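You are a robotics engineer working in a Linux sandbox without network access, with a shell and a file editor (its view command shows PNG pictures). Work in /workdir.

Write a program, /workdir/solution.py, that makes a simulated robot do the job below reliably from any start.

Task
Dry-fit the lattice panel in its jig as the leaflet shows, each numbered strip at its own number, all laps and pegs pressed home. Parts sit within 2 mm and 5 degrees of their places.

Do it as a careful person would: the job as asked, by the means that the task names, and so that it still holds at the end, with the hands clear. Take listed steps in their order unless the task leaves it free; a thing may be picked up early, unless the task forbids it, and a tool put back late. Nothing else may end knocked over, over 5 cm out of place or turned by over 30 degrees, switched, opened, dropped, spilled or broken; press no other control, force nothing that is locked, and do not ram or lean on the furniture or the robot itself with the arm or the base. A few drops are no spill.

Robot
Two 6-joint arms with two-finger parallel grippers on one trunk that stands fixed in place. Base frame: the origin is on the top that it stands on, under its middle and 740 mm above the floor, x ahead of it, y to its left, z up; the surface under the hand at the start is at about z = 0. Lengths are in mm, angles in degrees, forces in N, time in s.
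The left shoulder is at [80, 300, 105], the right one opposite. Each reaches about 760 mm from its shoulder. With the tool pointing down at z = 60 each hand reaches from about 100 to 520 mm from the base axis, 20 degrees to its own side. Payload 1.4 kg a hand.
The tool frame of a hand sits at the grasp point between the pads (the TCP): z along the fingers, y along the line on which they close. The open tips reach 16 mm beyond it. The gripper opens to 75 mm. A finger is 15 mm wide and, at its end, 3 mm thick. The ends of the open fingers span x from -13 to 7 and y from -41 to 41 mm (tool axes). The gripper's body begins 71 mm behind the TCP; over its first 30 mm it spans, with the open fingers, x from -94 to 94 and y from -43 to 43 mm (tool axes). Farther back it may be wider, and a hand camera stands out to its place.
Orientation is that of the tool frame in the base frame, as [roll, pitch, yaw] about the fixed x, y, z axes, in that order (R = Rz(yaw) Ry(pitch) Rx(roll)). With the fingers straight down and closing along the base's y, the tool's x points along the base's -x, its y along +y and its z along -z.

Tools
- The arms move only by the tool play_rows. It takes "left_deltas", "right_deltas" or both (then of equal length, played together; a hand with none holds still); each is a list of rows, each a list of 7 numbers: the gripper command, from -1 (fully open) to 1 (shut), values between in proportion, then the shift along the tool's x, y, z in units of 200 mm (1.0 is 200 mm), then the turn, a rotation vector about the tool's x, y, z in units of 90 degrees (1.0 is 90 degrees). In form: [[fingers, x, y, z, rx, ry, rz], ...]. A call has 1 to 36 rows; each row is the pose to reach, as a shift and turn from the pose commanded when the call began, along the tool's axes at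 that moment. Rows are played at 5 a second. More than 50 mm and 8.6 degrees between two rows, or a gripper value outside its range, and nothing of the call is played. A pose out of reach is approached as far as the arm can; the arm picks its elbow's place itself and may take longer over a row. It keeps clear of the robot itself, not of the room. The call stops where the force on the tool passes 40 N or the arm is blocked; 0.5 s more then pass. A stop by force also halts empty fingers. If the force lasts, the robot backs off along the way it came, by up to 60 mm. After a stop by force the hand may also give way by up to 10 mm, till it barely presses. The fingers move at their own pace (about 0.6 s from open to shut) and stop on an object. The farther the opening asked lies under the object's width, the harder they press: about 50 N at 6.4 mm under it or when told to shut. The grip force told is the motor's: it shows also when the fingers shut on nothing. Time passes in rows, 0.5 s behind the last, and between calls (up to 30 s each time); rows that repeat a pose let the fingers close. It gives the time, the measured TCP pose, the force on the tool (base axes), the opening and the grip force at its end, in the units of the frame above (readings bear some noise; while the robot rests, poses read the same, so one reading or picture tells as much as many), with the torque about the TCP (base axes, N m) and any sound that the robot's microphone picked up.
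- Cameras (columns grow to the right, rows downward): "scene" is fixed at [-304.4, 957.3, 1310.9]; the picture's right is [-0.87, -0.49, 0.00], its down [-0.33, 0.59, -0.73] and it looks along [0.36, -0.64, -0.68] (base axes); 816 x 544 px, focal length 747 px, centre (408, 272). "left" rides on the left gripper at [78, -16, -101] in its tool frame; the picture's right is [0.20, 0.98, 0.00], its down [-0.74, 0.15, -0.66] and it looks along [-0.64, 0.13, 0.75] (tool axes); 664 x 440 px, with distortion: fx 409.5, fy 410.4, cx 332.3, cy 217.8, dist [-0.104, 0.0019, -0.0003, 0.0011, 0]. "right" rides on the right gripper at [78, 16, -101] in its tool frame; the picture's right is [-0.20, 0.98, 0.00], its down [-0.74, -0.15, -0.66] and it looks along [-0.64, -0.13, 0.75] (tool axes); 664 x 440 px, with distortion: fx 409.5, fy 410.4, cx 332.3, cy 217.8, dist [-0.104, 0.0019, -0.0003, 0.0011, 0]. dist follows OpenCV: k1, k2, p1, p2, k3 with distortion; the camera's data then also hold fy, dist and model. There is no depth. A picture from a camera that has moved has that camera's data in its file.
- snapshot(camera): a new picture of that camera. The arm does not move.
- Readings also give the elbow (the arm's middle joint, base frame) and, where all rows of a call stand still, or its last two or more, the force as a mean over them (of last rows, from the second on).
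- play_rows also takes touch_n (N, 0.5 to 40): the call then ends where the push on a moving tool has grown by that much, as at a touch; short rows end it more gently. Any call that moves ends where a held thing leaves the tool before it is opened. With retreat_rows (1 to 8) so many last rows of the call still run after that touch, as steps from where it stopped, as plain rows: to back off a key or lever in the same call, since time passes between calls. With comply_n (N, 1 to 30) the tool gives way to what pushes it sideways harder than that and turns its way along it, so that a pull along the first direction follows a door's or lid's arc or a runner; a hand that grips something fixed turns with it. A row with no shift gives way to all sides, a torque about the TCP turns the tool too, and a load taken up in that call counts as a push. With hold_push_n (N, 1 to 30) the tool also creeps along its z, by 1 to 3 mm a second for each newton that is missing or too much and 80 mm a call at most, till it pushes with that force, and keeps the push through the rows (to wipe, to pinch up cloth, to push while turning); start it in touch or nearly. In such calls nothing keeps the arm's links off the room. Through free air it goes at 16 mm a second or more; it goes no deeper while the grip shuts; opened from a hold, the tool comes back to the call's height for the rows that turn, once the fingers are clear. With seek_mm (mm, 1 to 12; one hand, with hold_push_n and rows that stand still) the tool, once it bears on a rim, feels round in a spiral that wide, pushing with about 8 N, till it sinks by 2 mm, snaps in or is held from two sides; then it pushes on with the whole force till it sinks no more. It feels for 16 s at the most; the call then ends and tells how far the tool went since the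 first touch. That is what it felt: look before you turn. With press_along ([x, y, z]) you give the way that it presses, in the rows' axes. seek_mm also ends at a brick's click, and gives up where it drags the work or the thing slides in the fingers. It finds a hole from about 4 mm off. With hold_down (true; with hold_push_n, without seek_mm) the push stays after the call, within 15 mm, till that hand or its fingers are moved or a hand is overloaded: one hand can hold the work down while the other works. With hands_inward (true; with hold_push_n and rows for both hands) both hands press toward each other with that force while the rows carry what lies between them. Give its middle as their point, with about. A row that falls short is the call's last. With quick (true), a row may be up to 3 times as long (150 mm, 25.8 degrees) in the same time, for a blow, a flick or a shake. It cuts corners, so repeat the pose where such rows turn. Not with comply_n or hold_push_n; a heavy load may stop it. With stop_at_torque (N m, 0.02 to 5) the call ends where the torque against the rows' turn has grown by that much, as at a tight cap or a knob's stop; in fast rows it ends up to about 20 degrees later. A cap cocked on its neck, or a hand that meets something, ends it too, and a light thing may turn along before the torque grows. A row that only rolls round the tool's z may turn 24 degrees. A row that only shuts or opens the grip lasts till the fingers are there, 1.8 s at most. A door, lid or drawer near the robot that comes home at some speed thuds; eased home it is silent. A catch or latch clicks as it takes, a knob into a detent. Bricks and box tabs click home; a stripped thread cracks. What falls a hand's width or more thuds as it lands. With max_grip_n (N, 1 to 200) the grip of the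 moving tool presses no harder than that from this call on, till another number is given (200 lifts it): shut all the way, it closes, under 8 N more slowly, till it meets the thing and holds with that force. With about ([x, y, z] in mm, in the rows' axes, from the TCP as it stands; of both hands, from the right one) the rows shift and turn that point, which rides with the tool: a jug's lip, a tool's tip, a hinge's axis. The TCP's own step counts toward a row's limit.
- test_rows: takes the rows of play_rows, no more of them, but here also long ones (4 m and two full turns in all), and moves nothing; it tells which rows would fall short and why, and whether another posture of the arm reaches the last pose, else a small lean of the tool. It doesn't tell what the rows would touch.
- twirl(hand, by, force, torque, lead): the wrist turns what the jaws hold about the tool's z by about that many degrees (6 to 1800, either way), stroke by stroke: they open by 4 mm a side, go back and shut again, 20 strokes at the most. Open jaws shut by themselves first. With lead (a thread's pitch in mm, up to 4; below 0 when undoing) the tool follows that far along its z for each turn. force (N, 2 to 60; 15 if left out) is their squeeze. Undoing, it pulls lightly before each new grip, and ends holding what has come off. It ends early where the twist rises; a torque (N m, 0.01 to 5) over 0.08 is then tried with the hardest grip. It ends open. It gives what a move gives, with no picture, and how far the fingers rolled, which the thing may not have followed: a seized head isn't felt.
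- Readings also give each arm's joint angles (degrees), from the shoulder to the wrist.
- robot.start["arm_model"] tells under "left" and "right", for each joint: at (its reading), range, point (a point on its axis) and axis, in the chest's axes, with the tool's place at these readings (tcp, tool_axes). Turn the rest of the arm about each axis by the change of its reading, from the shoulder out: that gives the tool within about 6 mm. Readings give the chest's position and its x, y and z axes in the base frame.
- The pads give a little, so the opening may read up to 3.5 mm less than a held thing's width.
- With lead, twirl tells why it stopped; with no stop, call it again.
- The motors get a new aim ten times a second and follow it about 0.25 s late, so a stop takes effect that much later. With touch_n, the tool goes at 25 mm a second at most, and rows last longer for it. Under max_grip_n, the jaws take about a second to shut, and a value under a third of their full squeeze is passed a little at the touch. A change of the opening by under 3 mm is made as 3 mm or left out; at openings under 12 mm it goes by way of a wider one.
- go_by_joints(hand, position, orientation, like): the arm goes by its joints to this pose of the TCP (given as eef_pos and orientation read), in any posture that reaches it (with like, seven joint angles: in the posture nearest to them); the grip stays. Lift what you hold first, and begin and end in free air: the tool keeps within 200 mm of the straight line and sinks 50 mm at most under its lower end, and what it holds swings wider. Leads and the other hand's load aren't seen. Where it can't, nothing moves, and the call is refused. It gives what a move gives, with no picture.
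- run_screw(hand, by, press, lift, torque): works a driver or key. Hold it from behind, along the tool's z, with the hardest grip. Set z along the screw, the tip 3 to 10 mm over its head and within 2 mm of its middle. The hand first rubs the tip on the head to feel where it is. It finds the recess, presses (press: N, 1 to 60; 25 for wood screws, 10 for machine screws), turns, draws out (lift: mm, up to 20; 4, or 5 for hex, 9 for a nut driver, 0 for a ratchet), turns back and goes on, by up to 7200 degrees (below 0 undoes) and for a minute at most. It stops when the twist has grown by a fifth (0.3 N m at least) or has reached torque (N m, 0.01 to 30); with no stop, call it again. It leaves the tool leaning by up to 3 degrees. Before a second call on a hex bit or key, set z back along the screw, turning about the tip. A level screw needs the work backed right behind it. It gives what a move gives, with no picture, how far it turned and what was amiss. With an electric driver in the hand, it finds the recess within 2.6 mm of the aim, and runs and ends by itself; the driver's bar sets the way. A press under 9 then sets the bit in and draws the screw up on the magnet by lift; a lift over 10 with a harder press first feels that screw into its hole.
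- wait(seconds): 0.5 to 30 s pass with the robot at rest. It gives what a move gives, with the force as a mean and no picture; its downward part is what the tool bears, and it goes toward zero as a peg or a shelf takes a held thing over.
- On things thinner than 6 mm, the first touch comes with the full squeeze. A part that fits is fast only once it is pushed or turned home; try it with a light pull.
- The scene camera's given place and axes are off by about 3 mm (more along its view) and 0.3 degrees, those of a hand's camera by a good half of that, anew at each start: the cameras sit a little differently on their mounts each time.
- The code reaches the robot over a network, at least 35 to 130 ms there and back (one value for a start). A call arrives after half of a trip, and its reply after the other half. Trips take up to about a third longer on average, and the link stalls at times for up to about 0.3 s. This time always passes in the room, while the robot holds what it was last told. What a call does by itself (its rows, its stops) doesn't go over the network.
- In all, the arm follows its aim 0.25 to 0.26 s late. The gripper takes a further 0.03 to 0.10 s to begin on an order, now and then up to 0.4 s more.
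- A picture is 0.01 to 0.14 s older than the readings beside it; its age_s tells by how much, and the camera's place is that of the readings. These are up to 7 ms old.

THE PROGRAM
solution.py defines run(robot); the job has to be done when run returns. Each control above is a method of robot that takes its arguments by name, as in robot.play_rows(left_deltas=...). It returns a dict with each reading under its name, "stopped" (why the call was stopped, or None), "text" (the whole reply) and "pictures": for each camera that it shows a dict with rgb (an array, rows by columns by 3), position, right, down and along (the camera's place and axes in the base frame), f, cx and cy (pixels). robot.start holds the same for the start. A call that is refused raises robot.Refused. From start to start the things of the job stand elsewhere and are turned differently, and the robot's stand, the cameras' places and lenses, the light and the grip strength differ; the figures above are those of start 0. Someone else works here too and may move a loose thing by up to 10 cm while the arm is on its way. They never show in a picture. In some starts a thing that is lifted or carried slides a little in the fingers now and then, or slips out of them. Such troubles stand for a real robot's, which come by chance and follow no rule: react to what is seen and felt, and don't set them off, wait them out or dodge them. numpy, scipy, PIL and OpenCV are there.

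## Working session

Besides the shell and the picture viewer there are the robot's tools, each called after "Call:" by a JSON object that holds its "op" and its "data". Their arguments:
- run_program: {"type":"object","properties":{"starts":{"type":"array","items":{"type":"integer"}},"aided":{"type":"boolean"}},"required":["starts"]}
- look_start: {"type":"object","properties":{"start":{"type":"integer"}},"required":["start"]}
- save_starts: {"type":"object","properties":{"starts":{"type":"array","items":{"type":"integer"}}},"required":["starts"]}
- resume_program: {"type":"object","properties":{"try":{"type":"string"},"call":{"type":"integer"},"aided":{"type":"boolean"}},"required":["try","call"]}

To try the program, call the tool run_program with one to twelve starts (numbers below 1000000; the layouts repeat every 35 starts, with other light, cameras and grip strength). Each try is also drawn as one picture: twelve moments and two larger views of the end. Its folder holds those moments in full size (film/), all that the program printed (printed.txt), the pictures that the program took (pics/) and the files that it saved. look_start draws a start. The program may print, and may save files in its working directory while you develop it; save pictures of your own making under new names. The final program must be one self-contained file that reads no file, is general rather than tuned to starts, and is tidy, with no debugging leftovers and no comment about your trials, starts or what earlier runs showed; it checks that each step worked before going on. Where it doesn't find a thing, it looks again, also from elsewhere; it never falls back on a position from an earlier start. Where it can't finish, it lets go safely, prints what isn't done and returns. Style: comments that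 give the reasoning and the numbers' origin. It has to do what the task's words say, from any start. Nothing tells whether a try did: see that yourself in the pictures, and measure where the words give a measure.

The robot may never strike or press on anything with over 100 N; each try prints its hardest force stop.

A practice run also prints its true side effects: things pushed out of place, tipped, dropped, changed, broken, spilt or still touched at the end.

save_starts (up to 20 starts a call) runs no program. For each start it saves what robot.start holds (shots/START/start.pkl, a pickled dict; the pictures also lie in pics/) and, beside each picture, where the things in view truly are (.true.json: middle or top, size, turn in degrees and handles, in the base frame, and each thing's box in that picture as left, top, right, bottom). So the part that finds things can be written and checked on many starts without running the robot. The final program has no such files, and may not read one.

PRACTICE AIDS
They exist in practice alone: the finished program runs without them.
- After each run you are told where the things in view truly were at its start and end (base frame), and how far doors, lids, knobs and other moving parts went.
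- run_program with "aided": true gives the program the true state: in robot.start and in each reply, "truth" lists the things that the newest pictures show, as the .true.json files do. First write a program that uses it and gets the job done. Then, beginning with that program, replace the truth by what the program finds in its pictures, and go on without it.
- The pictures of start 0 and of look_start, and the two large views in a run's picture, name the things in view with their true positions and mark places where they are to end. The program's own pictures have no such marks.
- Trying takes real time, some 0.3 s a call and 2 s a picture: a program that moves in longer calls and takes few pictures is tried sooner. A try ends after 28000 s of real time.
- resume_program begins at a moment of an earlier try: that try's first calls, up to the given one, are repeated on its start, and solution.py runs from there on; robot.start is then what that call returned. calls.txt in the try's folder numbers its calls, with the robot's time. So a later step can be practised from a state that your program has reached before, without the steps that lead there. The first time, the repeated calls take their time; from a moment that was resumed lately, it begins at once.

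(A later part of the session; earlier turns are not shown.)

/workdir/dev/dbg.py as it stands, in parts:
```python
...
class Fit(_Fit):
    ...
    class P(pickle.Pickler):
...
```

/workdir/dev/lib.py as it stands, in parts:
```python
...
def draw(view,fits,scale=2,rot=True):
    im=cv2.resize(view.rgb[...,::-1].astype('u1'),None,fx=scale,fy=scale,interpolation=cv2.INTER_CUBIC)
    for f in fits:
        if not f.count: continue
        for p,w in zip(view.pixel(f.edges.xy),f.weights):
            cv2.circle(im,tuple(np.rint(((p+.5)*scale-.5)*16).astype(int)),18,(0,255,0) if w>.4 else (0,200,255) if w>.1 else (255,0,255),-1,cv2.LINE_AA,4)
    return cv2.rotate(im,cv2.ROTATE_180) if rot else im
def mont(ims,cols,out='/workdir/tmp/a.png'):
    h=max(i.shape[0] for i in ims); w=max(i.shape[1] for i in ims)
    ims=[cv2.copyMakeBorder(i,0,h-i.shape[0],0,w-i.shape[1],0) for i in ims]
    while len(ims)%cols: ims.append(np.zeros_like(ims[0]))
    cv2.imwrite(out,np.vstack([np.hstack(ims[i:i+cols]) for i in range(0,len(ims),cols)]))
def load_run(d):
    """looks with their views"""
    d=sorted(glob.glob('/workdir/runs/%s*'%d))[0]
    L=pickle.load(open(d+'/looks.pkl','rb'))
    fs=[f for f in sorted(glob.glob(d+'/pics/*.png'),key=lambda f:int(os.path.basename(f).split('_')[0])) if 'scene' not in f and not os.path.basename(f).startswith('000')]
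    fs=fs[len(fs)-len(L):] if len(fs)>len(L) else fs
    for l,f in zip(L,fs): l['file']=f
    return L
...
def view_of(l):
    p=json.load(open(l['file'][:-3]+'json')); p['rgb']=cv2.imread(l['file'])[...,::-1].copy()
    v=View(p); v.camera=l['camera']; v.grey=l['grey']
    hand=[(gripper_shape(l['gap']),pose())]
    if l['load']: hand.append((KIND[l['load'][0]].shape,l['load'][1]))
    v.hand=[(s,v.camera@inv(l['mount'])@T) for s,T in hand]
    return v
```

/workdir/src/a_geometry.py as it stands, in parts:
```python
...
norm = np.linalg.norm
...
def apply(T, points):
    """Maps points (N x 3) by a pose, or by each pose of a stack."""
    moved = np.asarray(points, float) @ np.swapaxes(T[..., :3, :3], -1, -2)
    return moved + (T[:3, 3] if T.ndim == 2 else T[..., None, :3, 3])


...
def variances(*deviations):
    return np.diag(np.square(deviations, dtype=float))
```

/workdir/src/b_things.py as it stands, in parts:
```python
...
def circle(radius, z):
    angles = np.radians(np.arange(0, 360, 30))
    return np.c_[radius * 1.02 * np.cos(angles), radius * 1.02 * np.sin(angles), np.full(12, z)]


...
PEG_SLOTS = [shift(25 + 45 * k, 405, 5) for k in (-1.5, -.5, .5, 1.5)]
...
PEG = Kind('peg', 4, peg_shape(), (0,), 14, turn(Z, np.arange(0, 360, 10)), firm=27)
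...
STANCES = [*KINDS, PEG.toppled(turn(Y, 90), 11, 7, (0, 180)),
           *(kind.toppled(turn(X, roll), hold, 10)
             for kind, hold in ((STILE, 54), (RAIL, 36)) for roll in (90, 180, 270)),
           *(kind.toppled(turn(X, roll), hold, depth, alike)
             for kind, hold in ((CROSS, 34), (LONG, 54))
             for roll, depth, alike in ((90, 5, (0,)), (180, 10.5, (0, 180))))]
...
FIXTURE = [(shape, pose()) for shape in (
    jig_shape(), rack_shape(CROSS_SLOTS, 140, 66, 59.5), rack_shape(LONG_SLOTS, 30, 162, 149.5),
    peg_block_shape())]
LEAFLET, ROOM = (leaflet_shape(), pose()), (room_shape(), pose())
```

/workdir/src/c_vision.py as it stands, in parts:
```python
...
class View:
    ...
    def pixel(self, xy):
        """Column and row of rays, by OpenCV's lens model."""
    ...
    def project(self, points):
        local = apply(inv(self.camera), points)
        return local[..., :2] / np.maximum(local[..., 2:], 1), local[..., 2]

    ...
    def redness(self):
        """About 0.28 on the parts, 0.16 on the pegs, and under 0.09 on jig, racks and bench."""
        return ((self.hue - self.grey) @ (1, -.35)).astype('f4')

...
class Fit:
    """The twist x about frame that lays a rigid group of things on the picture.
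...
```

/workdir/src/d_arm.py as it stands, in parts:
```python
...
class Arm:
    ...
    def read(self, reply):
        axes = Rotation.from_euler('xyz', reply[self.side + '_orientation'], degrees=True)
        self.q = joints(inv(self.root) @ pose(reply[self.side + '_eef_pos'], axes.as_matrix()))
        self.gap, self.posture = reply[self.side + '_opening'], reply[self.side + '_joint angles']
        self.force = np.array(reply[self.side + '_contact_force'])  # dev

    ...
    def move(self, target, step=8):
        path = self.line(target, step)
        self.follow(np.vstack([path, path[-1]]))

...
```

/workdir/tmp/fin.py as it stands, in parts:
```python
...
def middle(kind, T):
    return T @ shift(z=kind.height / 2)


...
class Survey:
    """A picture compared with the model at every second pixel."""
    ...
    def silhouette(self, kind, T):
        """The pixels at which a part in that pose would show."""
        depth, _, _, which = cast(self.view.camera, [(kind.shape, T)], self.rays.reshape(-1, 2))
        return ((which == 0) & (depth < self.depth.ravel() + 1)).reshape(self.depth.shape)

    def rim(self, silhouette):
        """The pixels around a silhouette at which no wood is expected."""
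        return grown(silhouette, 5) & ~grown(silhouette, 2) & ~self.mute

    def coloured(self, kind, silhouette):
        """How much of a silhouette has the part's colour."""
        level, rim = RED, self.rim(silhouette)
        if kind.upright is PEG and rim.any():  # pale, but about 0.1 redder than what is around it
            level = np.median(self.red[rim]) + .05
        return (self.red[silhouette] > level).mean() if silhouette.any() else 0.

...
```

Call:
{"op": "run_program", "data": {"starts": [54,55,56,58,59,60,61,62,63,64,65,66]}}

```text
start 54: the program ran to its end; ended at 1264 s after 688 calls; force stops 0; side effects: none; picture: runs/037_start54/film.png
truly, at the start (base frame, mm): frame stile middle [234.0, -476.0, 8.0], turned 8.0 degrees; frame rail middle [95.0, -698.0, 8.0], turned -57.0 degrees; frame stile middle [351.0, -555.0, 8.0], turned -2.0 degrees; frame rail middle [430.0, -678.0, 8.0], turned 80.0 degrees; numbered cross strip middle [59.0, 113.0, 9.0], turned 154.0 degrees; numbered cross strip middle [203.0, 55.0, 16.0], turned -90.0 degrees; numbered cross strip middle [244.0, 55.0, 16.0], turned -90.0 degrees; numbered cross strip middle [285.0, 55.0, 16.0], turned -90.0 degrees; numbered cross strip middle [326.0, 55.0, 16.0], turned -90.0 degrees; numbered cross strip middle [367.0, 55.0, 16.0], turned -90.0 degrees; numbered cross strip middle [408.0, 55.0, 16.0], turned -90.0 degrees; long notched strip middle [411.0, -235.0, 16.0], turned -90.0 degrees; long notched strip middle [449.0, -235.0, 16.0], turned -90.0 degrees; corner peg middle [217.0, 170.0, 23.0], turned -90.0 degrees; corner peg middle [262.0, 170.0, 23.0], turned -90.0 degrees; corner peg middle [307.0, 170.0, 23.0], turned -90.0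 degrees
truly, at the end (base frame, mm): frame stile middle [327.0, -235.0, 20.0], turned 90.0 degrees; frame rail middle [259.0, -392.0, 20.0], turned 0.0 degrees; frame stile middle [193.0, -235.0, 20.0], turned -90.0 degrees; frame rail middle [259.0, -78.0, 20.0], turned 180.0 degrees; numbered cross strip middle [259.0, -235.0, 21.0], turned 0.0 degrees; numbered cross strip middle [259.0, -127.0, 21.0], turned -180.0 degrees; numbered cross strip middle [259.0, -307.0, 21.0], turned -180.0 degrees; numbered cross strip middle [259.0, -199.0, 21.0], turned -180.0 degrees; numbered cross strip middle [259.0, -343.0, 21.0], turned -180.0 degrees; numbered cross strip middle [259.0, -163.0, 21.0], turned -180.0 degrees; numbered cross strip middle [259.0, -271.0, 21.0], turned -180.0 degrees; long notched strip middle [278.0, -235.0, 21.0], turned -90.0 degrees; long notched strip middle [241.0, -235.0, 21.0], turned -90.0 degrees; corner peg middle [326.0, -392.0, 30.0], turned 178.0 degrees; corner peg middle [192.0, -392.0, 30.0], turned 139.0 degrees; corner peg middle [192.0, -78.0, 30.0], turned -130.0 degrees
Setback: the rail can not be brought there as it is held.
    410 tamped peg 0 0.27
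END calls 688 pics 96 cpu 60

start 55: the program ran to its end; ended at 1475 s after 771 calls; force stops 0; side effects: none; picture: runs/037_start55/film.png
truly, at the start (base frame, mm): frame stile middle [374.0, -453.0, 8.0], turned -173.0 degrees; frame rail middle [393.0, -648.0, 8.0], turned -96.0 degrees; frame stile middle [468.0, -527.0, 8.0], turned 178.0 degrees; frame rail middle [528.0, -652.0, 8.0], turned -46.0 degrees; numbered cross strip middle [101.0, 98.0, 9.0], turned 88.0 degrees; numbered cross strip middle [253.0, 105.0, 16.0], turned -90.0 degrees; numbered cross strip middle [306.0, 189.0, 9.0], turned -4.0 degrees; numbered cross strip middle [335.0, 105.0, 16.0], turned -90.0 degrees; numbered cross strip middle [376.0, 105.0, 16.0], turned -90.0 degrees; numbered cross strip middle [417.0, 105.0, 16.0], turned -90.0 degrees; numbered cross strip middle [458.0, 105.0, 16.0], turned -90.0 degrees; long notched strip middle [461.0, -185.0, 16.0], turned -90.0 degrees; long notched strip middle [499.0, -185.0, 16.0], turned -90.0 degrees; corner peg middle [267.0, 220.0, 23.0], turned -90.0 degrees; corner peg middle [312.0, 220.0, 23.0], turned -90.0 degrees; corner peg middle [357.0, 220.0, 23.0], turned -90.0 degrees
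truly, at the end (base frame, mm): frame stile middle [377.0, -185.0, 20.0], turned 90.0 degrees; frame rail middle [309.0, -342.0, 20.0], turned 0.0 degrees; frame stile middle [243.0, -185.0, 20.0], turned -90.0 degrees; frame rail middle [310.0, -28.0, 20.0], turned 180.0 degrees; numbered cross strip middle [310.0, -185.0, 21.0], turned 0.0 degrees; numbered cross strip middle [310.0, -77.0, 21.0], turned 180.0 degrees; numbered cross strip middle [310.0, -257.0, 21.0], turned 180.0 degrees; numbered cross strip middle [310.0, -149.0, 21.0], turned 180.0 degrees; numbered cross strip middle [309.0, -293.0, 21.0], turned 180.0 degrees; numbered cross strip middle [310.0, -113.0, 21.0], turned 0.0 degrees; numbered cross strip middle [310.0, -221.0, 21.0], turned 180.0 degrees; long notched strip middle [328.0, -185.0, 21.0], turned -90.0 degrees; long notched strip middle [292.0, -185.0, 21.0], turned -90.0 degrees; corner peg middle [376.0, -342.0, 30.0], turned 180.0 degrees; corner peg middle [242.0, -342.0, 30.0], turned 139.0 degrees; corner peg middle [243.0, -28.0, 30.0], turned -130.0 degrees
Setback: the peg can not be brought there as it is held.
    426 tamped peg 0 -0.88
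    437 tamped peg 0 -1.29
END calls 771 pics 108 cpu 96

start 56: the program ran to its end; ended at 1630 s after 801 calls; force stops 0; side effects: none; picture: runs/037_start56/film.png
truly, at the start (base frame, mm): frame stile middle [271.0, -441.0, 8.0], turned 1.0 degrees; frame rail middle [40.0, -544.0, 8.0], turned 76.0 degrees; frame stile middle [264.0, -504.0, 8.0], turned 0.0 degrees; frame rail middle [352.0, -662.0, 8.0], turned -128.0 degrees; numbered cross strip middle [-75.0, -68.0, 9.0], turned 96.0 degrees; numbered cross strip middle [67.0, -40.0, 9.0], turned 84.0 degrees; numbered cross strip middle [232.0, 13.0, 9.0], turned -177.0 degrees; numbered cross strip middle [235.0, 105.0, 16.0], turned -90.0 degrees; numbered cross strip middle [276.0, 105.0, 16.0], turned -90.0 degrees; numbered cross strip middle [317.0, 105.0, 16.0], turned -90.0 degrees; numbered cross strip middle [358.0, 105.0, 16.0], turned -90.0 degrees; long notched strip middle [361.0, -185.0, 16.0], turned -90.0 degrees; long notched strip middle [399.0, -185.0, 16.0], turned -90.0 degrees; corner peg middle [167.0, 220.0, 23.0], turned -90.0 degrees; corner peg middle [212.0, 220.0, 23.0], turned -90.0 degrees; corner peg middle [257.0, 220.0, 23.0], turned -90.0 degrees
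truly, at the end (base frame, mm): frame stile middle [143.0, -185.0, 20.0], turned -90.0 degrees; frame rail middle [210.0, -342.0, 20.0], turned 0.0 degrees; frame stile middle [277.0, -185.0, 20.0], turned 90.0 degrees; frame rail middle [210.0, -28.0, 20.0], turned -180.0 degrees; numbered cross strip middle [210.0, -185.0, 21.0], turned 0.0 degrees; numbered cross strip middle [210.0, -77.0, 21.0], turned -180.0 degrees; numbered cross strip middle [210.0, -257.0, 21.0], turned -180.0 degrees; numbered cross strip middle [210.0, -149.0, 21.0], turned -180.0 degrees; numbered cross strip middle [210.0, -293.0, 21.0], turned -180.0 degrees; numbered cross strip middle [210.0, -113.0, 21.0], turned -180.0 degrees; numbered cross strip middle [210.0, -221.0, 21.0], turned -180.0 degrees; long notched strip middle [228.0, -185.0, 21.0], turned -90.0 degrees; long notched strip middle [192.0, -185.0, 21.0], turned -90.0 degrees; corner peg middle [143.0, -28.0, 30.0], turned 48.0 degrees; hold-down arm middle [155.0, 488.0, 16.0], turned -90.0 degrees; star knob middle [260.0, 478.0, 12.0], turned -90.0 degrees
Setback: the peg is not where it was.
Setback: the peg is not where it was.
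Setback: the peg is not where it was.
Setback: the peg is not where it was.
Setback: the peg is not where it was.
    493 tamped peg 0 -1.33
    505 tamped peg 0 -1.17
END calls 801 pics 110 cpu 97

start 58: the program ran to its end; ended at 1432 s after 767 calls; force stops 0; side effects: none; picture: runs/037_start58/film.png
truly, at the start (base frame, mm): frame stile middle [286.0, -426.0, 8.0], turned 3.0 degrees; frame rail middle [22.0, -554.0, 8.0], turned 111.0 degrees; frame stile middle [338.0, -508.0, 8.0], turned 179.0 degrees; frame rail middle [239.0, -644.0, 8.0], turned 101.0 degrees; numbered cross strip middle [-36.0, 74.0, 9.0], turned -170.0 degrees; numbered cross strip middle [67.0, 175.0, 9.0], turned 0.0 degrees; numbered cross strip middle [194.0, 105.0, 16.0], turned -90.0 degrees; numbered cross strip middle [235.0, 105.0, 16.0], turned -90.0 degrees; numbered cross strip middle [276.0, 105.0, 16.0], turned -90.0 degrees; numbered cross strip middle [317.0, 105.0, 16.0], turned -90.0 degrees; numbered cross strip middle [358.0, 105.0, 16.0], turned -90.0 degrees; long notched strip middle [361.0, -185.0, 16.0], turned -90.0 degrees; long notched strip middle [399.0, -185.0, 16.0], turned -90.0 degrees; corner peg middle [168.0, 220.0, 23.0], turned -90.0 degrees; corner peg middle [213.0, 220.0, 23.0], turned -90.0 degrees; corner peg middle [258.0, 220.0, 23.0], turned -90.0 degrees
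truly, at the end (base frame, mm): frame stile middle [277.0, -185.0, 20.0], turned 90.0 degrees; frame rail middle [210.0, -342.0, 20.0], turned 0.0 degrees; frame stile middle [143.0, -185.0, 20.0], turned -90.0 degrees; frame rail middle [210.0, -28.0, 20.0], turned -180.0 degrees; numbered cross strip middle [210.0, -185.0, 21.0], turned -180.0 degrees; numbered cross strip middle [210.0, -77.0, 21.0], turned 0.0 degrees; numbered cross strip middle [210.0, -257.0, 21.0], turned -180.0 degrees; numbered cross strip middle [210.0, -149.0, 21.0], turned -180.0 degrees; numbered cross strip middle [210.0, -293.0, 21.0], turned -180.0 degrees; numbered cross strip middle [210.0, -113.0, 21.0], turned -180.0 degrees; numbered cross strip middle [210.0, -221.0, 21.0], turned -180.0 degrees; long notched strip middle [228.0, -185.0, 21.0], turned -90.0 degrees; long notched strip middle [192.0, -185.0, 21.0], turned -90.0 degrees; corner peg middle [277.0, -342.0, 30.0], turned 179.0 degrees; corner peg middle [143.0, -28.0, 30.0], turned -141.0 degrees; corner peg middle [277.0, -28.0, 30.0], turned -131.0 degrees
    413 tamped peg 0 -0.39
Setback: no cross strip is found that can be brought to its place.
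END calls 767 pics 106 cpu 94

start 59: the program ran to its end; ended at 1495 s after 750 calls; force stops 0; side effects: none; picture: runs/037_start59/film.png
truly, at the start (base frame, mm): frame stile middle [395.0, -290.0, 8.0], turned -4.0 degrees; frame rail middle [135.0, -456.0, 8.0], turned 68.0 degrees; frame stile middle [470.0, -372.0, 8.0], turned 3.0 degrees; frame rail middle [528.0, -497.0, 8.0], turned 151.0 degrees; numbered cross strip middle [88.0, 94.0, 9.0], turned 144.0 degrees; numbered cross strip middle [253.0, 255.0, 16.0], turned -90.0 degrees; numbered cross strip middle [294.0, 255.0, 16.0], turned -90.0 degrees; numbered cross strip middle [335.0, 255.0, 16.0], turned -90.0 degrees; numbered cross strip middle [376.0, 255.0, 16.0], turned -90.0 degrees; numbered cross strip middle [417.0, 255.0, 16.0], turned -90.0 degrees; numbered cross strip middle [458.0, 255.0, 16.0], turned -90.0 degrees; long notched strip middle [461.0, -35.0, 16.0], turned -90.0 degrees; long notched strip middle [499.0, -35.0, 16.0], turned -90.0 degrees; corner peg middle [267.0, 370.0, 23.0], turned -90.0 degrees; corner peg middle [312.0, 370.0, 23.0], turned -90.0 degrees; corner peg middle [357.0, 370.0, 23.0], turned -90.0 degrees
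truly, at the end (base frame, mm): frame stile middle [377.0, -35.0, 20.0], turned 90.0 degrees; frame rail middle [309.0, -192.0, 20.0], turned 0.0 degrees; frame stile middle [243.0, -35.0, 20.0], turned -90.0 degrees; frame rail middle [310.0, 122.0, 20.0], turned 180.0 degrees; numbered cross strip middle [309.0, -36.0, 21.0], turned 0.0 degrees; numbered cross strip middle [309.0, 72.0, 21.0], turned 0.0 degrees; numbered cross strip middle [309.0, -108.0, 21.0], turned 0.0 degrees; numbered cross strip middle [309.0, 0.0, 21.0], turned 0.0 degrees; numbered cross strip middle [309.0, -144.0, 21.0], turned 0.0 degrees; numbered cross strip middle [309.0, 36.0, 21.0], turned 0.0 degrees; numbered cross strip middle [309.0, -72.0, 21.0], turned 0.0 degrees; long notched strip middle [328.0, -35.0, 21.0], turned -90.0 degrees; long notched strip middle [291.0, -36.0, 21.0], turned -90.0 degrees; corner peg middle [242.0, 122.0, 30.0], turned -149.0 degrees; corner peg middle [243.0, -192.0, 30.0], turned -168.0 degrees; corner peg middle [376.0, -192.0, 30.0], turned 150.0 degrees
    396 tamped peg 0 -0.99
    407 tamped peg 0 -1.87
    641 tamped stile -138.4 0.5
END calls 750 pics 101 cpu 64

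start 60: the program ran to its end; ended at 1325 s after 686 calls; force stops 0; side effects: none; picture: runs/037_start60/film.png
truly, at the start (base frame, mm): frame stile middle [310.0, -421.0, 8.0], turned -2.0 degrees; frame rail middle [319.0, -635.0, 8.0], turned 1.0 degrees; frame stile middle [371.0, -483.0, 8.0], turned 0.0 degrees; frame rail middle [500.0, -657.0, 8.0], turned 153.0 degrees; numbered cross strip middle [109.0, 121.0, 9.0], turned 56.0 degrees; numbered cross strip middle [253.0, 105.0, 16.0], turned -90.0 degrees; numbered cross strip middle [294.0, 105.0, 16.0], turned -90.0 degrees; numbered cross strip middle [335.0, 105.0, 16.0], turned -90.0 degrees; numbered cross strip middle [376.0, 105.0, 16.0], turned -90.0 degrees; numbered cross strip middle [417.0, 105.0, 16.0], turned -90.0 degrees; numbered cross strip middle [458.0, 105.0, 16.0], turned -90.0 degrees; long notched strip middle [461.0, -185.0, 16.0], turned -90.0 degrees; long notched strip middle [499.0, -185.0, 16.0], turned -90.0 degrees; corner peg middle [267.0, 220.0, 23.0], turned -90.0 degrees; corner peg middle [312.0, 220.0, 23.0], turned -90.0 degrees; corner peg middle [357.0, 220.0, 23.0], turned -90.0 degrees
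truly, at the end (base frame, mm): frame stile middle [377.0, -185.0, 20.0], turned 90.0 degrees; frame rail middle [310.0, -342.0, 20.0], turned 0.0 degrees; frame stile middle [243.0, -185.0, 20.0], turned -90.0 degrees; frame rail middle [310.0, -28.0, 20.0], turned -180.0 degrees; numbered cross strip middle [310.0, -185.0, 21.0], turned 0.0 degrees; numbered cross strip middle [310.0, -77.0, 21.0], turned 0.0 degrees; numbered cross strip middle [310.0, -257.0, 21.0], turned 180.0 degrees; numbered cross strip middle [310.0, -149.0, 21.0], turned 180.0 degrees; numbered cross strip middle [310.0, -293.0, 21.0], turned 180.0 degrees; numbered cross strip middle [310.0, -113.0, 21.0], turned 0.0 degrees; numbered cross strip middle [310.0, -221.0, 21.0], turned 180.0 degrees; long notched strip middle [328.0, -185.0, 21.0], turned -90.0 degrees; long notched strip middle [292.0, -185.0, 21.0], turned -90.0 degrees; corner peg middle [243.0, -342.0, 30.0], turned 149.0 degrees; corner peg middle [376.0, -27.0, 30.0], turned -121.0 degrees; corner peg middle [243.0, -28.0, 30.0], turned -141.0 degrees
    368 tamped peg 0 0.49
    381 tamped peg 0 -0.29
    392 tamped peg 0 -0.37
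END calls 686 pics 96 cpu 87

start 61: the program ran to its end; ended at 1322 s after 677 calls; force stops 0; side effects: none; picture: runs/037_start61/film.png
truly, at the start (base frame, mm): frame stile middle [267.0, -426.0, 8.0], turned 2.0 degrees; frame rail middle [244.0, -567.0, 8.0], turned 2.0 degrees; frame stile middle [110.0, -496.0, 8.0], turned -179.0 degrees; frame rail middle [483.0, -644.0, 8.0], turned -173.0 degrees; numbered cross strip middle [90.0, 75.0, 9.0], turned -104.0 degrees; numbered cross strip middle [294.0, 105.0, 16.0], turned -90.0 degrees; numbered cross strip middle [335.0, 105.0, 16.0], turned -90.0 degrees; numbered cross strip middle [376.0, 105.0, 16.0], turned -90.0 degrees; numbered cross strip middle [417.0, 105.0, 16.0], turned -90.0 degrees; numbered cross strip middle [458.0, 105.0, 16.0], turned -90.0 degrees; long notched strip middle [461.0, -185.0, 16.0], turned -90.0 degrees; long notched strip middle [499.0, -185.0, 16.0], turned -90.0 degrees; corner peg middle [267.0, 220.0, 23.0], turned -90.0 degrees; corner peg middle [312.0, 220.0, 23.0], turned -90.0 degrees; corner peg middle [357.0, 220.0, 23.0], turned -90.0 degrees; corner peg middle [402.0, 220.0, 23.0], turned -90.0 degrees
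truly, at the end (base frame, mm): frame stile middle [243.0, -185.0, 20.0], turned -90.0 degrees; frame rail middle [309.0, -342.0, 20.0], turned 0.0 degrees; frame stile middle [377.0, -185.0, 20.0], turned 90.0 degrees; frame rail middle [310.0, -28.0, 20.0], turned -180.0 degrees; numbered cross strip middle [309.0, -185.0, 21.0], turned -180.0 degrees; numbered cross strip middle [310.0, -77.0, 21.0], turned 0.0 degrees; numbered cross strip middle [309.0, -257.0, 21.0], turned -180.0 degrees; numbered cross strip middle [310.0, -149.0, 21.0], turned -180.0 degrees; numbered cross strip middle [309.0, -293.0, 21.0], turned -180.0 degrees; numbered cross strip middle [310.0, -113.0, 21.0], turned 0.0 degrees; numbered cross strip middle [309.0, -221.0, 21.0], turned -180.0 degrees; long notched strip middle [328.0, -185.0, 21.0], turned -90.0 degrees; long notched strip middle [292.0, -184.0, 21.0], turned -90.0 degrees; hold-down arm middle [255.0, 488.0, 16.0], turned -90.0 degrees; star knob middle [360.0, 478.0, 12.0], turned -90.0 degrees; star knob middle [360.0, 553.0, 12.0], turned -90.0 degrees
    382 tamped peg 0 0.21
    395 tamped peg 0 -2.78
END calls 677 pics 90 cpu 68

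start 62: the program ran to its end; ended at 1462 s after 764 calls; force stops 0; side effects: none; picture: runs/037_start62/film.png
truly, at the start (base frame, mm): frame stile middle [330.0, -131.0, 8.0], turned -4.0 degrees; frame rail middle [189.0, -345.0, 8.0], turned 64.0 degrees; frame stile middle [360.0, -196.0, 8.0], turned 2.0 degrees; frame rail middle [491.0, -314.0, 8.0], turned 21.0 degrees; numbered cross strip middle [156.0, 522.0, 9.0], turned -162.0 degrees; numbered cross strip middle [253.0, 405.0, 16.0], turned -90.0 degrees; numbered cross strip middle [311.0, 322.0, 9.0], turned 8.0 degrees; numbered cross strip middle [335.0, 405.0, 16.0], turned -90.0 degrees; numbered cross strip middle [376.0, 405.0, 16.0], turned -90.0 degrees; numbered cross strip middle [417.0, 405.0, 16.0], turned -90.0 degrees; numbered cross strip middle [458.0, 405.0, 16.0], turned -90.0 degrees; long notched strip middle [461.0, 115.0, 16.0], turned -90.0 degrees; long notched strip middle [499.0, 115.0, 16.0], turned -90.0 degrees; corner peg middle [267.0, 520.0, 23.0], turned -90.0 degrees; corner peg middle [312.0, 520.0, 23.0], turned -90.0 degrees; corner peg middle [357.0, 520.0, 23.0], turned -90.0 degrees
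truly, at the end (base frame, mm): frame stile middle [377.0, 115.0, 20.0], turned 90.0 degrees; frame rail middle [310.0, 272.0, 20.0], turned -180.0 degrees; frame stile middle [243.0, 115.0, 20.0], turned -90.0 degrees; frame rail middle [310.0, -42.0, 20.0], turned 0.0 degrees; numbered cross strip middle [310.0, 115.0, 21.0], turned 180.0 degrees; numbered cross strip middle [310.0, 223.0, 21.0], turned 180.0 degrees; numbered cross strip middle [310.0, 43.0, 21.0], turned 0.0 degrees; numbered cross strip middle [310.0, 151.0, 21.0], turned 180.0 degrees; numbered cross strip middle [310.0, 7.0, 21.0], turned 180.0 degrees; numbered cross strip middle [310.0, 187.0, 21.0], turned 0.0 degrees; numbered cross strip middle [310.0, 79.0, 21.0], turned 0.0 degrees; long notched strip middle [328.0, 115.0, 21.0], turned -90.0 degrees; long notched strip middle [292.0, 115.0, 21.0], turned -90.0 degrees; corner peg middle [377.0, -42.0, 30.0], turned 168.0 degrees; corner peg middle [242.0, -42.0, 30.0], turned 171.0 degrees; corner peg middle [377.0, 272.0, 30.0], turned -129.0 degrees
Trying again, as the rail has caught on a stile.
    438 tamped peg 0 -0.77
    449 tamped peg 0 -0.23
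    463 tamped peg 0 -1.3
END calls 764 pics 104 cpu 62

start 63: the program ran to its end; ended at 1500 s after 760 calls; force stops 0; side effects: none; picture: runs/037_start63/film.png
truly, at the start (base frame, mm): frame stile middle [272.0, -673.0, 8.0], turned -13.0 degrees; frame rail middle [179.0, -554.0, 8.0], turned -4.0 degrees; frame stile middle [487.0, -483.0, 8.0], turned 5.0 degrees; frame rail middle [493.0, -572.0, 8.0], turned 10.0 degrees; numbered cross strip middle [142.0, -20.0, 9.0], turned -156.0 degrees; numbered cross strip middle [253.0, 105.0, 16.0], turned -90.0 degrees; numbered cross strip middle [294.0, 105.0, 16.0], turned -90.0 degrees; numbered cross strip middle [335.0, 105.0, 16.0], turned -90.0 degrees; numbered cross strip middle [376.0, 105.0, 16.0], turned -90.0 degrees; numbered cross strip middle [417.0, 105.0, 16.0], turned -90.0 degrees; numbered cross strip middle [582.0, 70.0, 9.0], turned 173.0 degrees; long notched strip middle [461.0, -185.0, 16.0], turned -90.0 degrees; long notched strip middle [499.0, -185.0, 16.0], turned -90.0 degrees; corner peg middle [267.0, 220.0, 23.0], turned -90.0 degrees; corner peg middle [312.0, 220.0, 23.0], turned -90.0 degrees; corner peg middle [357.0, 220.0, 23.0], turned -90.0 degrees
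truly, at the end (base frame, mm): frame stile middle [243.0, -185.0, 20.0], turned -90.0 degrees; frame rail middle [310.0, -342.0, 20.0], turned 0.0 degrees; frame stile middle [377.0, -185.0, 20.0], turned 90.0 degrees; frame rail middle [309.0, -28.0, 20.0], turned 180.0 degrees; numbered cross strip middle [310.0, -185.0, 21.0], turned 180.0 degrees; numbered cross strip middle [310.0, -77.0, 21.0], turned 0.0 degrees; numbered cross strip middle [310.0, -257.0, 21.0], turned 180.0 degrees; numbered cross strip middle [310.0, -149.0, 21.0], turned 180.0 degrees; numbered cross strip middle [310.0, -293.0, 21.0], turned 180.0 degrees; numbered cross strip middle [310.0, -113.0, 21.0], turned 0.0 degrees; numbered cross strip middle [310.0, -221.0, 21.0], turned 0.0 degrees; long notched strip middle [328.0, -185.0, 21.0], turned -90.0 degrees; long notched strip middle [292.0, -186.0, 21.0], turned -90.0 degrees; corner peg middle [242.0, -28.0, 30.0], turned -140.0 degrees
    420 tamped peg 0 0.24
    431 tamped peg 0 -0.66
    444 tamped peg 0 -1.23
END calls 760 pics 106 cpu 75

start 64: the program ran to its end; ended at 1417 s after 752 calls; force stops 0; side effects: none; picture: runs/037_start64/film.png
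truly, at the start (base frame, mm): frame stile middle [310.0, -380.0, 8.0], turned 0.0 degrees; frame rail middle [226.0, -571.0, 8.0], turned 156.0 degrees; frame stile middle [81.0, -450.0, 8.0], turned 0.0 degrees; frame rail middle [565.0, -546.0, 8.0], turned -125.0 degrees; numbered cross strip middle [162.0, 155.0, 16.0], turned -90.0 degrees; numbered cross strip middle [203.0, 155.0, 16.0], turned -90.0 degrees; numbered cross strip middle [268.0, 69.0, 9.0], turned 171.0 degrees; numbered cross strip middle [285.0, 155.0, 16.0], turned -90.0 degrees; numbered cross strip middle [326.0, 155.0, 16.0], turned -90.0 degrees; numbered cross strip middle [367.0, 155.0, 16.0], turned -90.0 degrees; numbered cross strip middle [408.0, 155.0, 16.0], turned -90.0 degrees; long notched strip middle [411.0, -135.0, 16.0], turned -90.0 degrees; long notched strip middle [449.0, -135.0, 16.0], turned -90.0 degrees; corner peg middle [217.0, 270.0, 23.0], turned -90.0 degrees; corner peg middle [262.0, 270.0, 23.0], turned -90.0 degrees; corner peg middle [307.0, 270.0, 23.0], turned -90.0 degrees
truly, at the end (base frame, mm): frame stile middle [193.0, -135.0, 20.0], turned -90.0 degrees; frame rail middle [260.0, -292.0, 20.0], turned 0.0 degrees; frame stile middle [327.0, -135.0, 20.0], turned 90.0 degrees; frame rail middle [260.0, 22.0, 20.0], turned -180.0 degrees; numbered cross strip middle [260.0, -135.0, 21.0], turned 180.0 degrees; numbered cross strip middle [260.0, -27.0, 21.0], turned 0.0 degrees; numbered cross strip middle [260.0, -207.0, 21.0], turned 180.0 degrees; numbered cross strip middle [260.0, -99.0, 21.0], turned 0.0 degrees; numbered cross strip middle [260.0, -243.0, 21.0], turned 180.0 degrees; numbered cross strip middle [260.0, -63.0,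 21.0], turned 0.0 degrees; numbered cross strip middle [260.0, -171.0, 21.0], turned 180.0 degrees; long notched strip middle [278.0, -136.0, 21.0], turned -90.0 degrees; long notched strip middle [242.0, -135.0, 21.0], turned -90.0 degrees; corner peg middle [193.0, 22.0, 30.0], turned -60.0 degrees; hold-down arm middle [205.0, 538.0, 16.0], turned -90.0 degrees; star knob middle [310.0, 528.0, 12.0], turned -90.0 degrees
Setback: the stile is not where it was.
    453 tamped peg 0 -1.02
    464 tamped peg 0 -1.44
END calls 752 pics 104 cpu 122

start 65: the program ran to its end; ended at 1277 s after 668 calls; force stops 0; side effects: none; picture: runs/037_start65/film.png
truly, at the start (base frame, mm): frame stile middle [351.0, -280.0, 8.0], turned -1.0 degrees; frame rail middle [317.0, -521.0, 8.0], turned -97.0 degrees; frame stile middle [356.0, -348.0, 8.0], turned 1.0 degrees; frame rail middle [610.0, -463.0, 8.0], turned 140.0 degrees; numbered cross strip middle [44.0, 94.0, 9.0], turned -10.0 degrees; numbered cross strip middle [253.0, 255.0, 16.0], turned -90.0 degrees; numbered cross strip middle [294.0, 255.0, 16.0], turned -90.0 degrees; numbered cross strip middle [335.0, 255.0, 16.0], turned -90.0 degrees; numbered cross strip middle [376.0, 255.0, 16.0], turned -90.0 degrees; numbered cross strip middle [421.0, 176.0, 9.0], turned 177.0 degrees; numbered cross strip middle [458.0, 255.0, 16.0], turned -90.0 degrees; long notched strip middle [461.0, -35.0, 16.0], turned -90.0 degrees; long notched strip middle [499.0, -35.0, 16.0], turned -90.0 degrees; corner peg middle [357.0, 370.0, 23.0], turned -90.0 degrees; corner peg middle [402.0, 370.0, 23.0], turned -90.0 degrees; leaflet middle [624.0, -35.0, 133.0], turned -90.0 degrees
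truly, at the end (base frame, mm): frame stile middle [377.0, -35.0, 20.0], turned 90.0 degrees; frame rail middle [310.0, -192.0, 20.0], turned 0.0 degrees; frame stile middle [243.0, -35.0, 20.0], turned -90.0 degrees; frame rail middle [310.0, 122.0, 20.0], turned 180.0 degrees; numbered cross strip middle [310.0, -35.0, 21.0], turned 0.0 degrees; numbered cross strip middle [309.0, 73.0, 21.0], turned 0.0 degrees; numbered cross strip middle [310.0, -107.0, 21.0], turned 0.0 degrees; numbered cross strip middle [310.0, 1.0, 21.0], turned 0.0 degrees; numbered cross strip middle [310.0, -143.0, 21.0], turned 0.0 degrees; numbered cross strip middle [309.0, 37.0, 21.0], turned -180.0 degrees; numbered cross strip middle [310.0, -71.0, 21.0], turned 0.0 degrees; long notched strip middle [328.0, -35.0, 21.0], turned -90.0 degrees; long notched strip middle [291.0, -35.0, 21.0], turned -90.0 degrees; corner peg middle [242.0, 122.0, 30.0], turned -146.0 degrees; corner peg middle [242.0, -192.0, 30.0], turned -144.0 degrees; corner peg middle [377.0, -192.0, 30.0], turned -120.0 degrees
END calls 668 pics 96 cpu 50

start 66: the program ran to its end; ended at 1546 s after 766 calls; force stops 0; side effects: none; picture: runs/037_start66/film.png
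truly, at the start (base frame, mm): frame stile middle [360.0, -380.0, 8.0], turned 0.0 degrees; frame rail middle [88.0, -468.0, 8.0], turned -3.0 degrees; frame stile middle [512.0, -479.0, 8.0], turned -1.0 degrees; frame rail middle [250.0, -621.0, 8.0], turned 154.0 degrees; numbered cross strip middle [76.0, 87.0, 9.0], turned 102.0 degrees; numbered cross strip middle [253.0, 155.0, 16.0], turned -90.0 degrees; numbered cross strip middle [294.0, 155.0, 16.0], turned -90.0 degrees; numbered cross strip middle [335.0, 155.0, 16.0], turned -90.0 degrees; numbered cross strip middle [376.0, 155.0, 16.0], turned -90.0 degrees; numbered cross strip middle [417.0, 155.0, 16.0], turned -90.0 degrees; numbered cross strip middle [458.0, 155.0, 16.0], turned -90.0 degrees; long notched strip middle [461.0, -135.0, 16.0], turned -90.0 degrees; long notched strip middle [499.0, -135.0, 16.0], turned -90.0 degrees; corner peg middle [267.0, 270.0, 23.0], turned -90.0 degrees; corner peg middle [312.0, 270.0, 23.0], turned -90.0 degrees; corner peg middle [357.0, 270.0, 23.0], turned -90.0 degrees
truly, at the end (base frame, mm): frame stile middle [377.0, -135.0, 20.0], turned 90.0 degrees; frame rail middle [309.0, -292.0, 20.0], turned 0.0 degrees; frame stile middle [243.0, -135.0, 20.0], turned -90.0 degrees; frame rail middle [309.0, 22.0, 20.0], turned 180.0 degrees; numbered cross strip middle [309.0, -135.0, 21.0], turned 0.0 degrees; numbered cross strip middle [309.0, -27.0, 21.0], turned 0.0 degrees; numbered cross strip middle [309.0, -207.0, 21.0], turned 180.0 degrees; numbered cross strip middle [309.0, -99.0, 21.0], turned 0.0 degrees; numbered cross strip middle [309.0, -243.0, 21.0], turned 180.0 degrees; numbered cross strip middle [309.0, -63.0, 21.0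], turned 0.0 degrees; numbered cross strip middle [309.0, -171.0, 21.0], turned 0.0 degrees; long notched strip middle [328.0, -135.0, 21.0], turned -90.0 degrees; long notched strip middle [291.0, -135.0, 21.0], turned -90.0 degrees; hold-down arm middle [255.0, 538.0, 16.0], turned -90.0 degrees; star knob middle [360.0, 528.0, 12.0], turned -90.0 degrees; star knob middle [435.0, 528.0, 12.0], turned -90.0 degrees
    411 tamped peg 0 -1.45
    422 tamped peg 0 -1.77
    435 tamped peg 0 -0.29
    737 tamped cross strip 46.0 -1.73
END calls 766 pics 103 cpu 89
```

```bash
cd /workdir; sed -n '/plan.* peg/,/seating/p' runs/037_start56/log.txt | grep -v "in hand" | cut -c1-190; echo; grep -B12 -A22 "no cross strip" runs/037_start58/log.txt | grep -v "in hand\|refit\|gripped" | cut -c1-200; OMP_NUM_THREADS=1 python3 dev/pegs.py 037; cat tmp/v3.py
```

```text
    253 plan 3.15 peg right [ -4.18   0.    37.61   0.   150.     0.  ] [ 47.5 405.    5.    0.    0.    0. ] -> goal [  67. -157.   12.    0.    0.    0.]
    256 refit [ 0.37  0.68 -0.57 -0.   -0.02 -0.01]
    261 gripped [-1.3  -0.25 -0.85  0.03 -0.15  0.02] 6.7 [0.2 0.9 0.3]
    sink 10 -0.6,-0.4,18.3 v0.3,-0.7,14.7 ~-0.4,0.8,13.3 p-0.3,-0.0,6.3 v0.4,1.2,5.6 ~0.4,0.1,5.5 p0.2,-0.2,5.2 ~1.1,0.6,5.5 p-0.6,-0.4,-1.4 P-0.2,-0.4,-1.6
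ck 286 t 584
    287 plan 4.36 peg right [   2.69    0.     38.09   -0.   -160.     -0.  ] [-42.5 405.    5.    0.    0.    0. ] -> goal [ -67. -157.   12.    0.    0.    0.]
Setback: the peg is not where it was.
ck 290 t 598
    296 plan 1.29 peg left [ -0.25   0.    37.     0.   180.     0.  ] [ 92.5 405.    5.    0.    0.    0. ] -> goal [-67. 157.  12.   0.   0.   0.]
    302 refit [ 0.08 -0.42  0.01  0.02 -0.01  0.01]
    307 gripped [ 0.91  0.16  0.94  0.18  0.15 -0.01] 6.7 [-1.2 -0.9 -0.5]
    sink 14 0.1,-0.7,19.3 v0.6,-0.6,15.9 ~1.4,-0.0,15.9 p2.1,-1.3,15.3 ~0.0,-0.8,14.4 p-0.7,-1.5,6.5 v-0.1,0.2,6.6 ~-0.2,0.2,6.6 p-1.5,-1.6,6.0 ~-1.1,0.1,6.5 p-0.9,-0.1,5.5 ~0.6,0.9,5.9 p0.7
ck 337 t 713
    338 plan 4.36 peg right [   2.69    0.     38.09   -0.   -160.     -0.  ] [-42.5 405.    5.    0.    0.    0. ] -> goal [ -67. -157.   12.    0.    0.    0.]
Setback: the peg is not where it was.
ck 344 t 730
    351 plan 1.66 peg left [   1.3    0.    37.8   -0.  -170.    -0. ] [  2.5 405.    5.    0.    0.    0. ] -> goal [ 67. 157.  12.   0.   0.   0.]
    354 refit [-0.14  0.28  0.43 -0.01  0.01  0.05]
    359 gripped [-1.04  0.37  0.97 -0.03  0.03 -0.02] 6.7 [ 0.5 -0.9  0.3]
    sink 5 0.5,-0.6,18.3 v-0.2,-0.5,13.6 ~0.0,0.6,12.4 p0.0,1.5,-1.7 P0.0,1.5,-2.0
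ck 376 t 787
    377 plan 4.35 peg right [   2.69    0.     38.09   -0.   -160.     -0.  ] [-42.5 405.    5.    0.    0.    0. ] -> goal [ -67. -157.   12.    0.    0.    0.]
Setback: the peg is not where it was.
ck 383 t 805
    391 plan 4.81 peg right [   2.69    0.     38.09   -0.   -160.     -0.  ] [-42.5 405.    5.    0.    0.    0. ] -> goal [ -67. -157.   12.    0.    0.    0.]
Setback: the peg is not where it was.
ck 398 t 849
    411 plan 6.03 peg right [   2.69    0.     38.09   -0.   -160.     -0.  ] [-42.5 405.    5.    0.    0.    0. ] -> goal [ -67. -157.   12.    0.    0.    0.]
Setback: the peg is not where it was.
ck 414 t 894
    420 plan 7.58 peg right [   2.69    0.     38.09   -0.   -160.     -0.  ] [-42.5 405.    5.    0.    0.    0. ] -> goal [ -67. -157.   12.    0.    0.    0.]
    424 refit [ 0.7  -1.5  -0.07  0.01 -0.01  0.04]
    429 gripped [ 0.05  0.49  0.99 -0.19  0.07  0.12] 6.7 [-0.2 -0.4 -0.9]
    sink 6 -0.2,0.1,18.4 v-0.1,-0.2,12.6 v-0.6,-0.3,4.5 ~0.2,-0.6,4.5 p1.7,-1.9,-2.2 P1.6,-1.7,-2.3
ck 448 t 972
    484 seating st[-0.5  0. ]0.3 st[ 0.  -0.5]0.3 ra[-0.2 -0.2]0.1 ra[ 0.  -0.1]0.2 pe[0.  0.1]0.4 pe[0. 0.]4.2 pe[0.3 0.3]0.6 pe[0. 0.]4.2

    567 down [ 0.56  0.09  0.19  0.1  -0.29  0.08] [ 0.  -0.5  1.3]
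ck 570 t 1012
    572 plan 1.4 cross strip right [   1.61    0.     24.3    -0.   -170.     -0.  ] [ -59.93  270.26   12.     -0.     -0.   -179.92] -> goal [   0. -108.   12.    0.    0.    0.]
    sink 4 0.1,-0.4,17.9 v-1.5,0.5,10.5 v-1.0,0.2,0.3 P-0.3,-0.0,-0.0
ck 601 t 1068
Setback: no cross strip is found that can be brought to its place.
ck 603 t 1070
    605 shove [-143.64  360.87   -1.18    0.79   -0.04    0.1 ] [ 69.71   1.11  18.71  -7.04 173.54  10.38] [-30.   0.   0.]
ck 616 t 1107
    631 plan 16.02 cross strip left [  37.33    0.     24.59   -0.   -160.     -0.  ] [-168.51  358.52   -0.18   -0.06    0.05    0.52] -> goal [  0. 108.  12.   0.   0.   0.]
    sink 5 0.9,1.3,18.4 v1.7,0.2,13.9 ~-2.0,-0.1,7.7 v-0.9,-0.6,-0.0 P-1.4,0.0,-0.3
ck 660 t 1210
    679 seating st[-1.1 -0.8]0.5 st[-0.2  0.3]0.7 ra[-0.5 -0.4]0.2 ra[-0.2 -0.5]0.4 cr[-0.1 -0.3]0.5 cr[ 0.  -0.2]0.3 cr[0.1 0.2]0.4 cr[-0.1 -0.6]0.5 cr[-0.1 -0.4]0.3 cr[ 0.  -0.5]0.2 cr[-0.3  0.1]0.3
    679 seating
ck 679 t 1258
    679 plan 1.39 long strip right [ 15.9    0.    24.21   0.   170.     0.  ] [151.   0.   7.   0.   0.  90.] -> goal [18.  0. 12.  0.  0. 90.]
    sink 6 0.1,-1.0,21.1 v-0.1,-0.1,12.6 v0.8,0.1,6.6 ~0.7,1.4,4.1 v0.5,0.6,-0.0 P0.6,0.9,-0.5
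ck 706 t 1305
    708 plan 1.44 long strip right [ 15.9    0.    24.21   0.   170.     0.  ] [189.   0.   7.   0.   0.  90.] -> goal [-18.   0.  12.   0.   0.  90.]
exec(open('/workdir/dev/lib.py').read())
L=load_run(sys.argv[1]); ims=[]
want=[int(a) for a in sys.argv[4:]]
for l in L:
    if l['n'] in want:
        im=cv2.imread(l['file']); im=cv2.rotate(im,cv2.ROTATE_180); s=float(sys.argv[3]); im=cv2.resize(im,None,fx=s,fy=s,interpolation=cv2.INTER_CUBIC if s>1 else cv2.INTER_AREA); im=(255*(im/255.)**.75).astype('u1')
        cv2.putText(im,str(l['n']),(4,20),0,.7,(0,255,255),2); ims.append(im)
mont(ims,int(sys.argv[2]))
```

View /workdir/tmp/a.png

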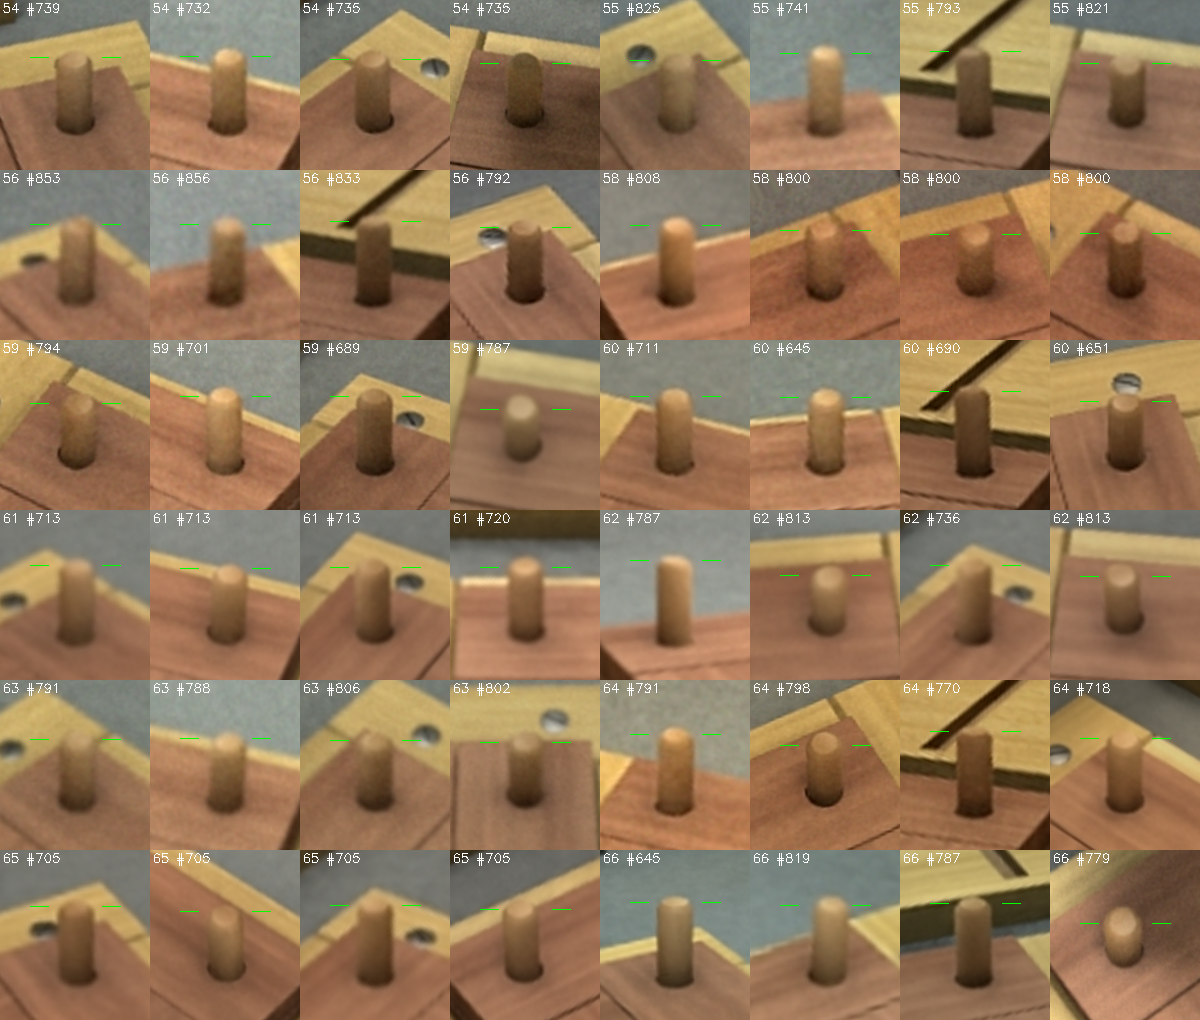

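```bash
cd /workdir && cat > tmp/p1.py <<'E'
exec(open('/workdir/dev/lib.py').read())
L=load_run('037_start56'); ims=[]
for l in L:
    if l['n'] in (290,344,383,398,414,424):
        v=view_of(l); T=PEG_SLOTS[0]
        things=FIXTURE+[LEAFLET]+[(STANCES[k].shape,P) for k,P,f in l['parts'] if P is not None and norm(P[:3,3]-T[:3,3])>5]
        s=Survey(v,things)
        fit=Fit(v,[(PEG.shape,T)],s.things,middle(PEG,T),variances(2,2,1,.2,.2,1)); U=fit.move@T
        sil=s.silhouette(PEG,T)
        print(l['n'],l['anchored'],fit.x,round(fit.share,2),fit.count,'col',s.coloured(PEG,sil),s.coloured(PEG,s.silhouette(PEG,U)),np.percentile(s.red[sil],(10,50,90)),np.percentile(s.red[s.rim(sil)],(10,50,90)))
        im=draw(v,[fit],3,False); c=(v.pixel(v.project(middle(PEG,T)[None,:3,3])[0])[0]*3).astype(int)
        for p in v.pixel(v.project(apply(T,PEG.shape.corners))[0]): cv2.circle(im,tuple(((p+.5)*3).astype(int)),1,(255,255,0),-1)
        r=cv2.cvtColor(cv2.resize((v.redness()*700+60).clip(0,255).astype('u1'),None,fx=3,fy=3),cv2.COLOR_GRAY2BGR)
        ims.append(np.vstack([a[c[1]-110:c[1]+110,c[0]-100:c[0]+100] for a in (im,r)]))
mont(ims,6)
E
OMP_NUM_THREADS=1 python3 tmp/p1.py
```

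```text
290 True [0. 0. 0. 0. 0. 0.] 0 0 col 0.75177304964539 0.75177304964539 [0.1  0.13 0.16] [0.05 0.07 0.08]
344 True [0. 0. 0. 0. 0. 0.] 0 0 col 0.7619047619047619 0.7619047619047619 [0.09 0.13 0.16] [0.05 0.06 0.08]
383 True [0. 0. 0. 0. 0. 0.] 0 0 col 0.7317073170731707 0.7317073170731707 [0.09 0.13 0.16] [0.05 0.06 0.08]
398 True [0. 0. 0. 0. 0. 0.] 0 0 col 0.717741935483871 0.717741935483871 [0.09 0.13 0.16] [0.05 0.06 0.07]
414 True [0. 0. 0. 0. 0. 0.] 0 0 col 0.7954545454545454 0.7954545454545454 [0.1  0.13 0.16] [0.05 0.06 0.08]
424 True [ 0.7  -1.51 -0.07  0.01 -0.01  0.04] 0.38 11 col 0.7898550724637681 0.7898550724637681 [0.1  0.14 0.16] [0.05 0.06 0.08]
```

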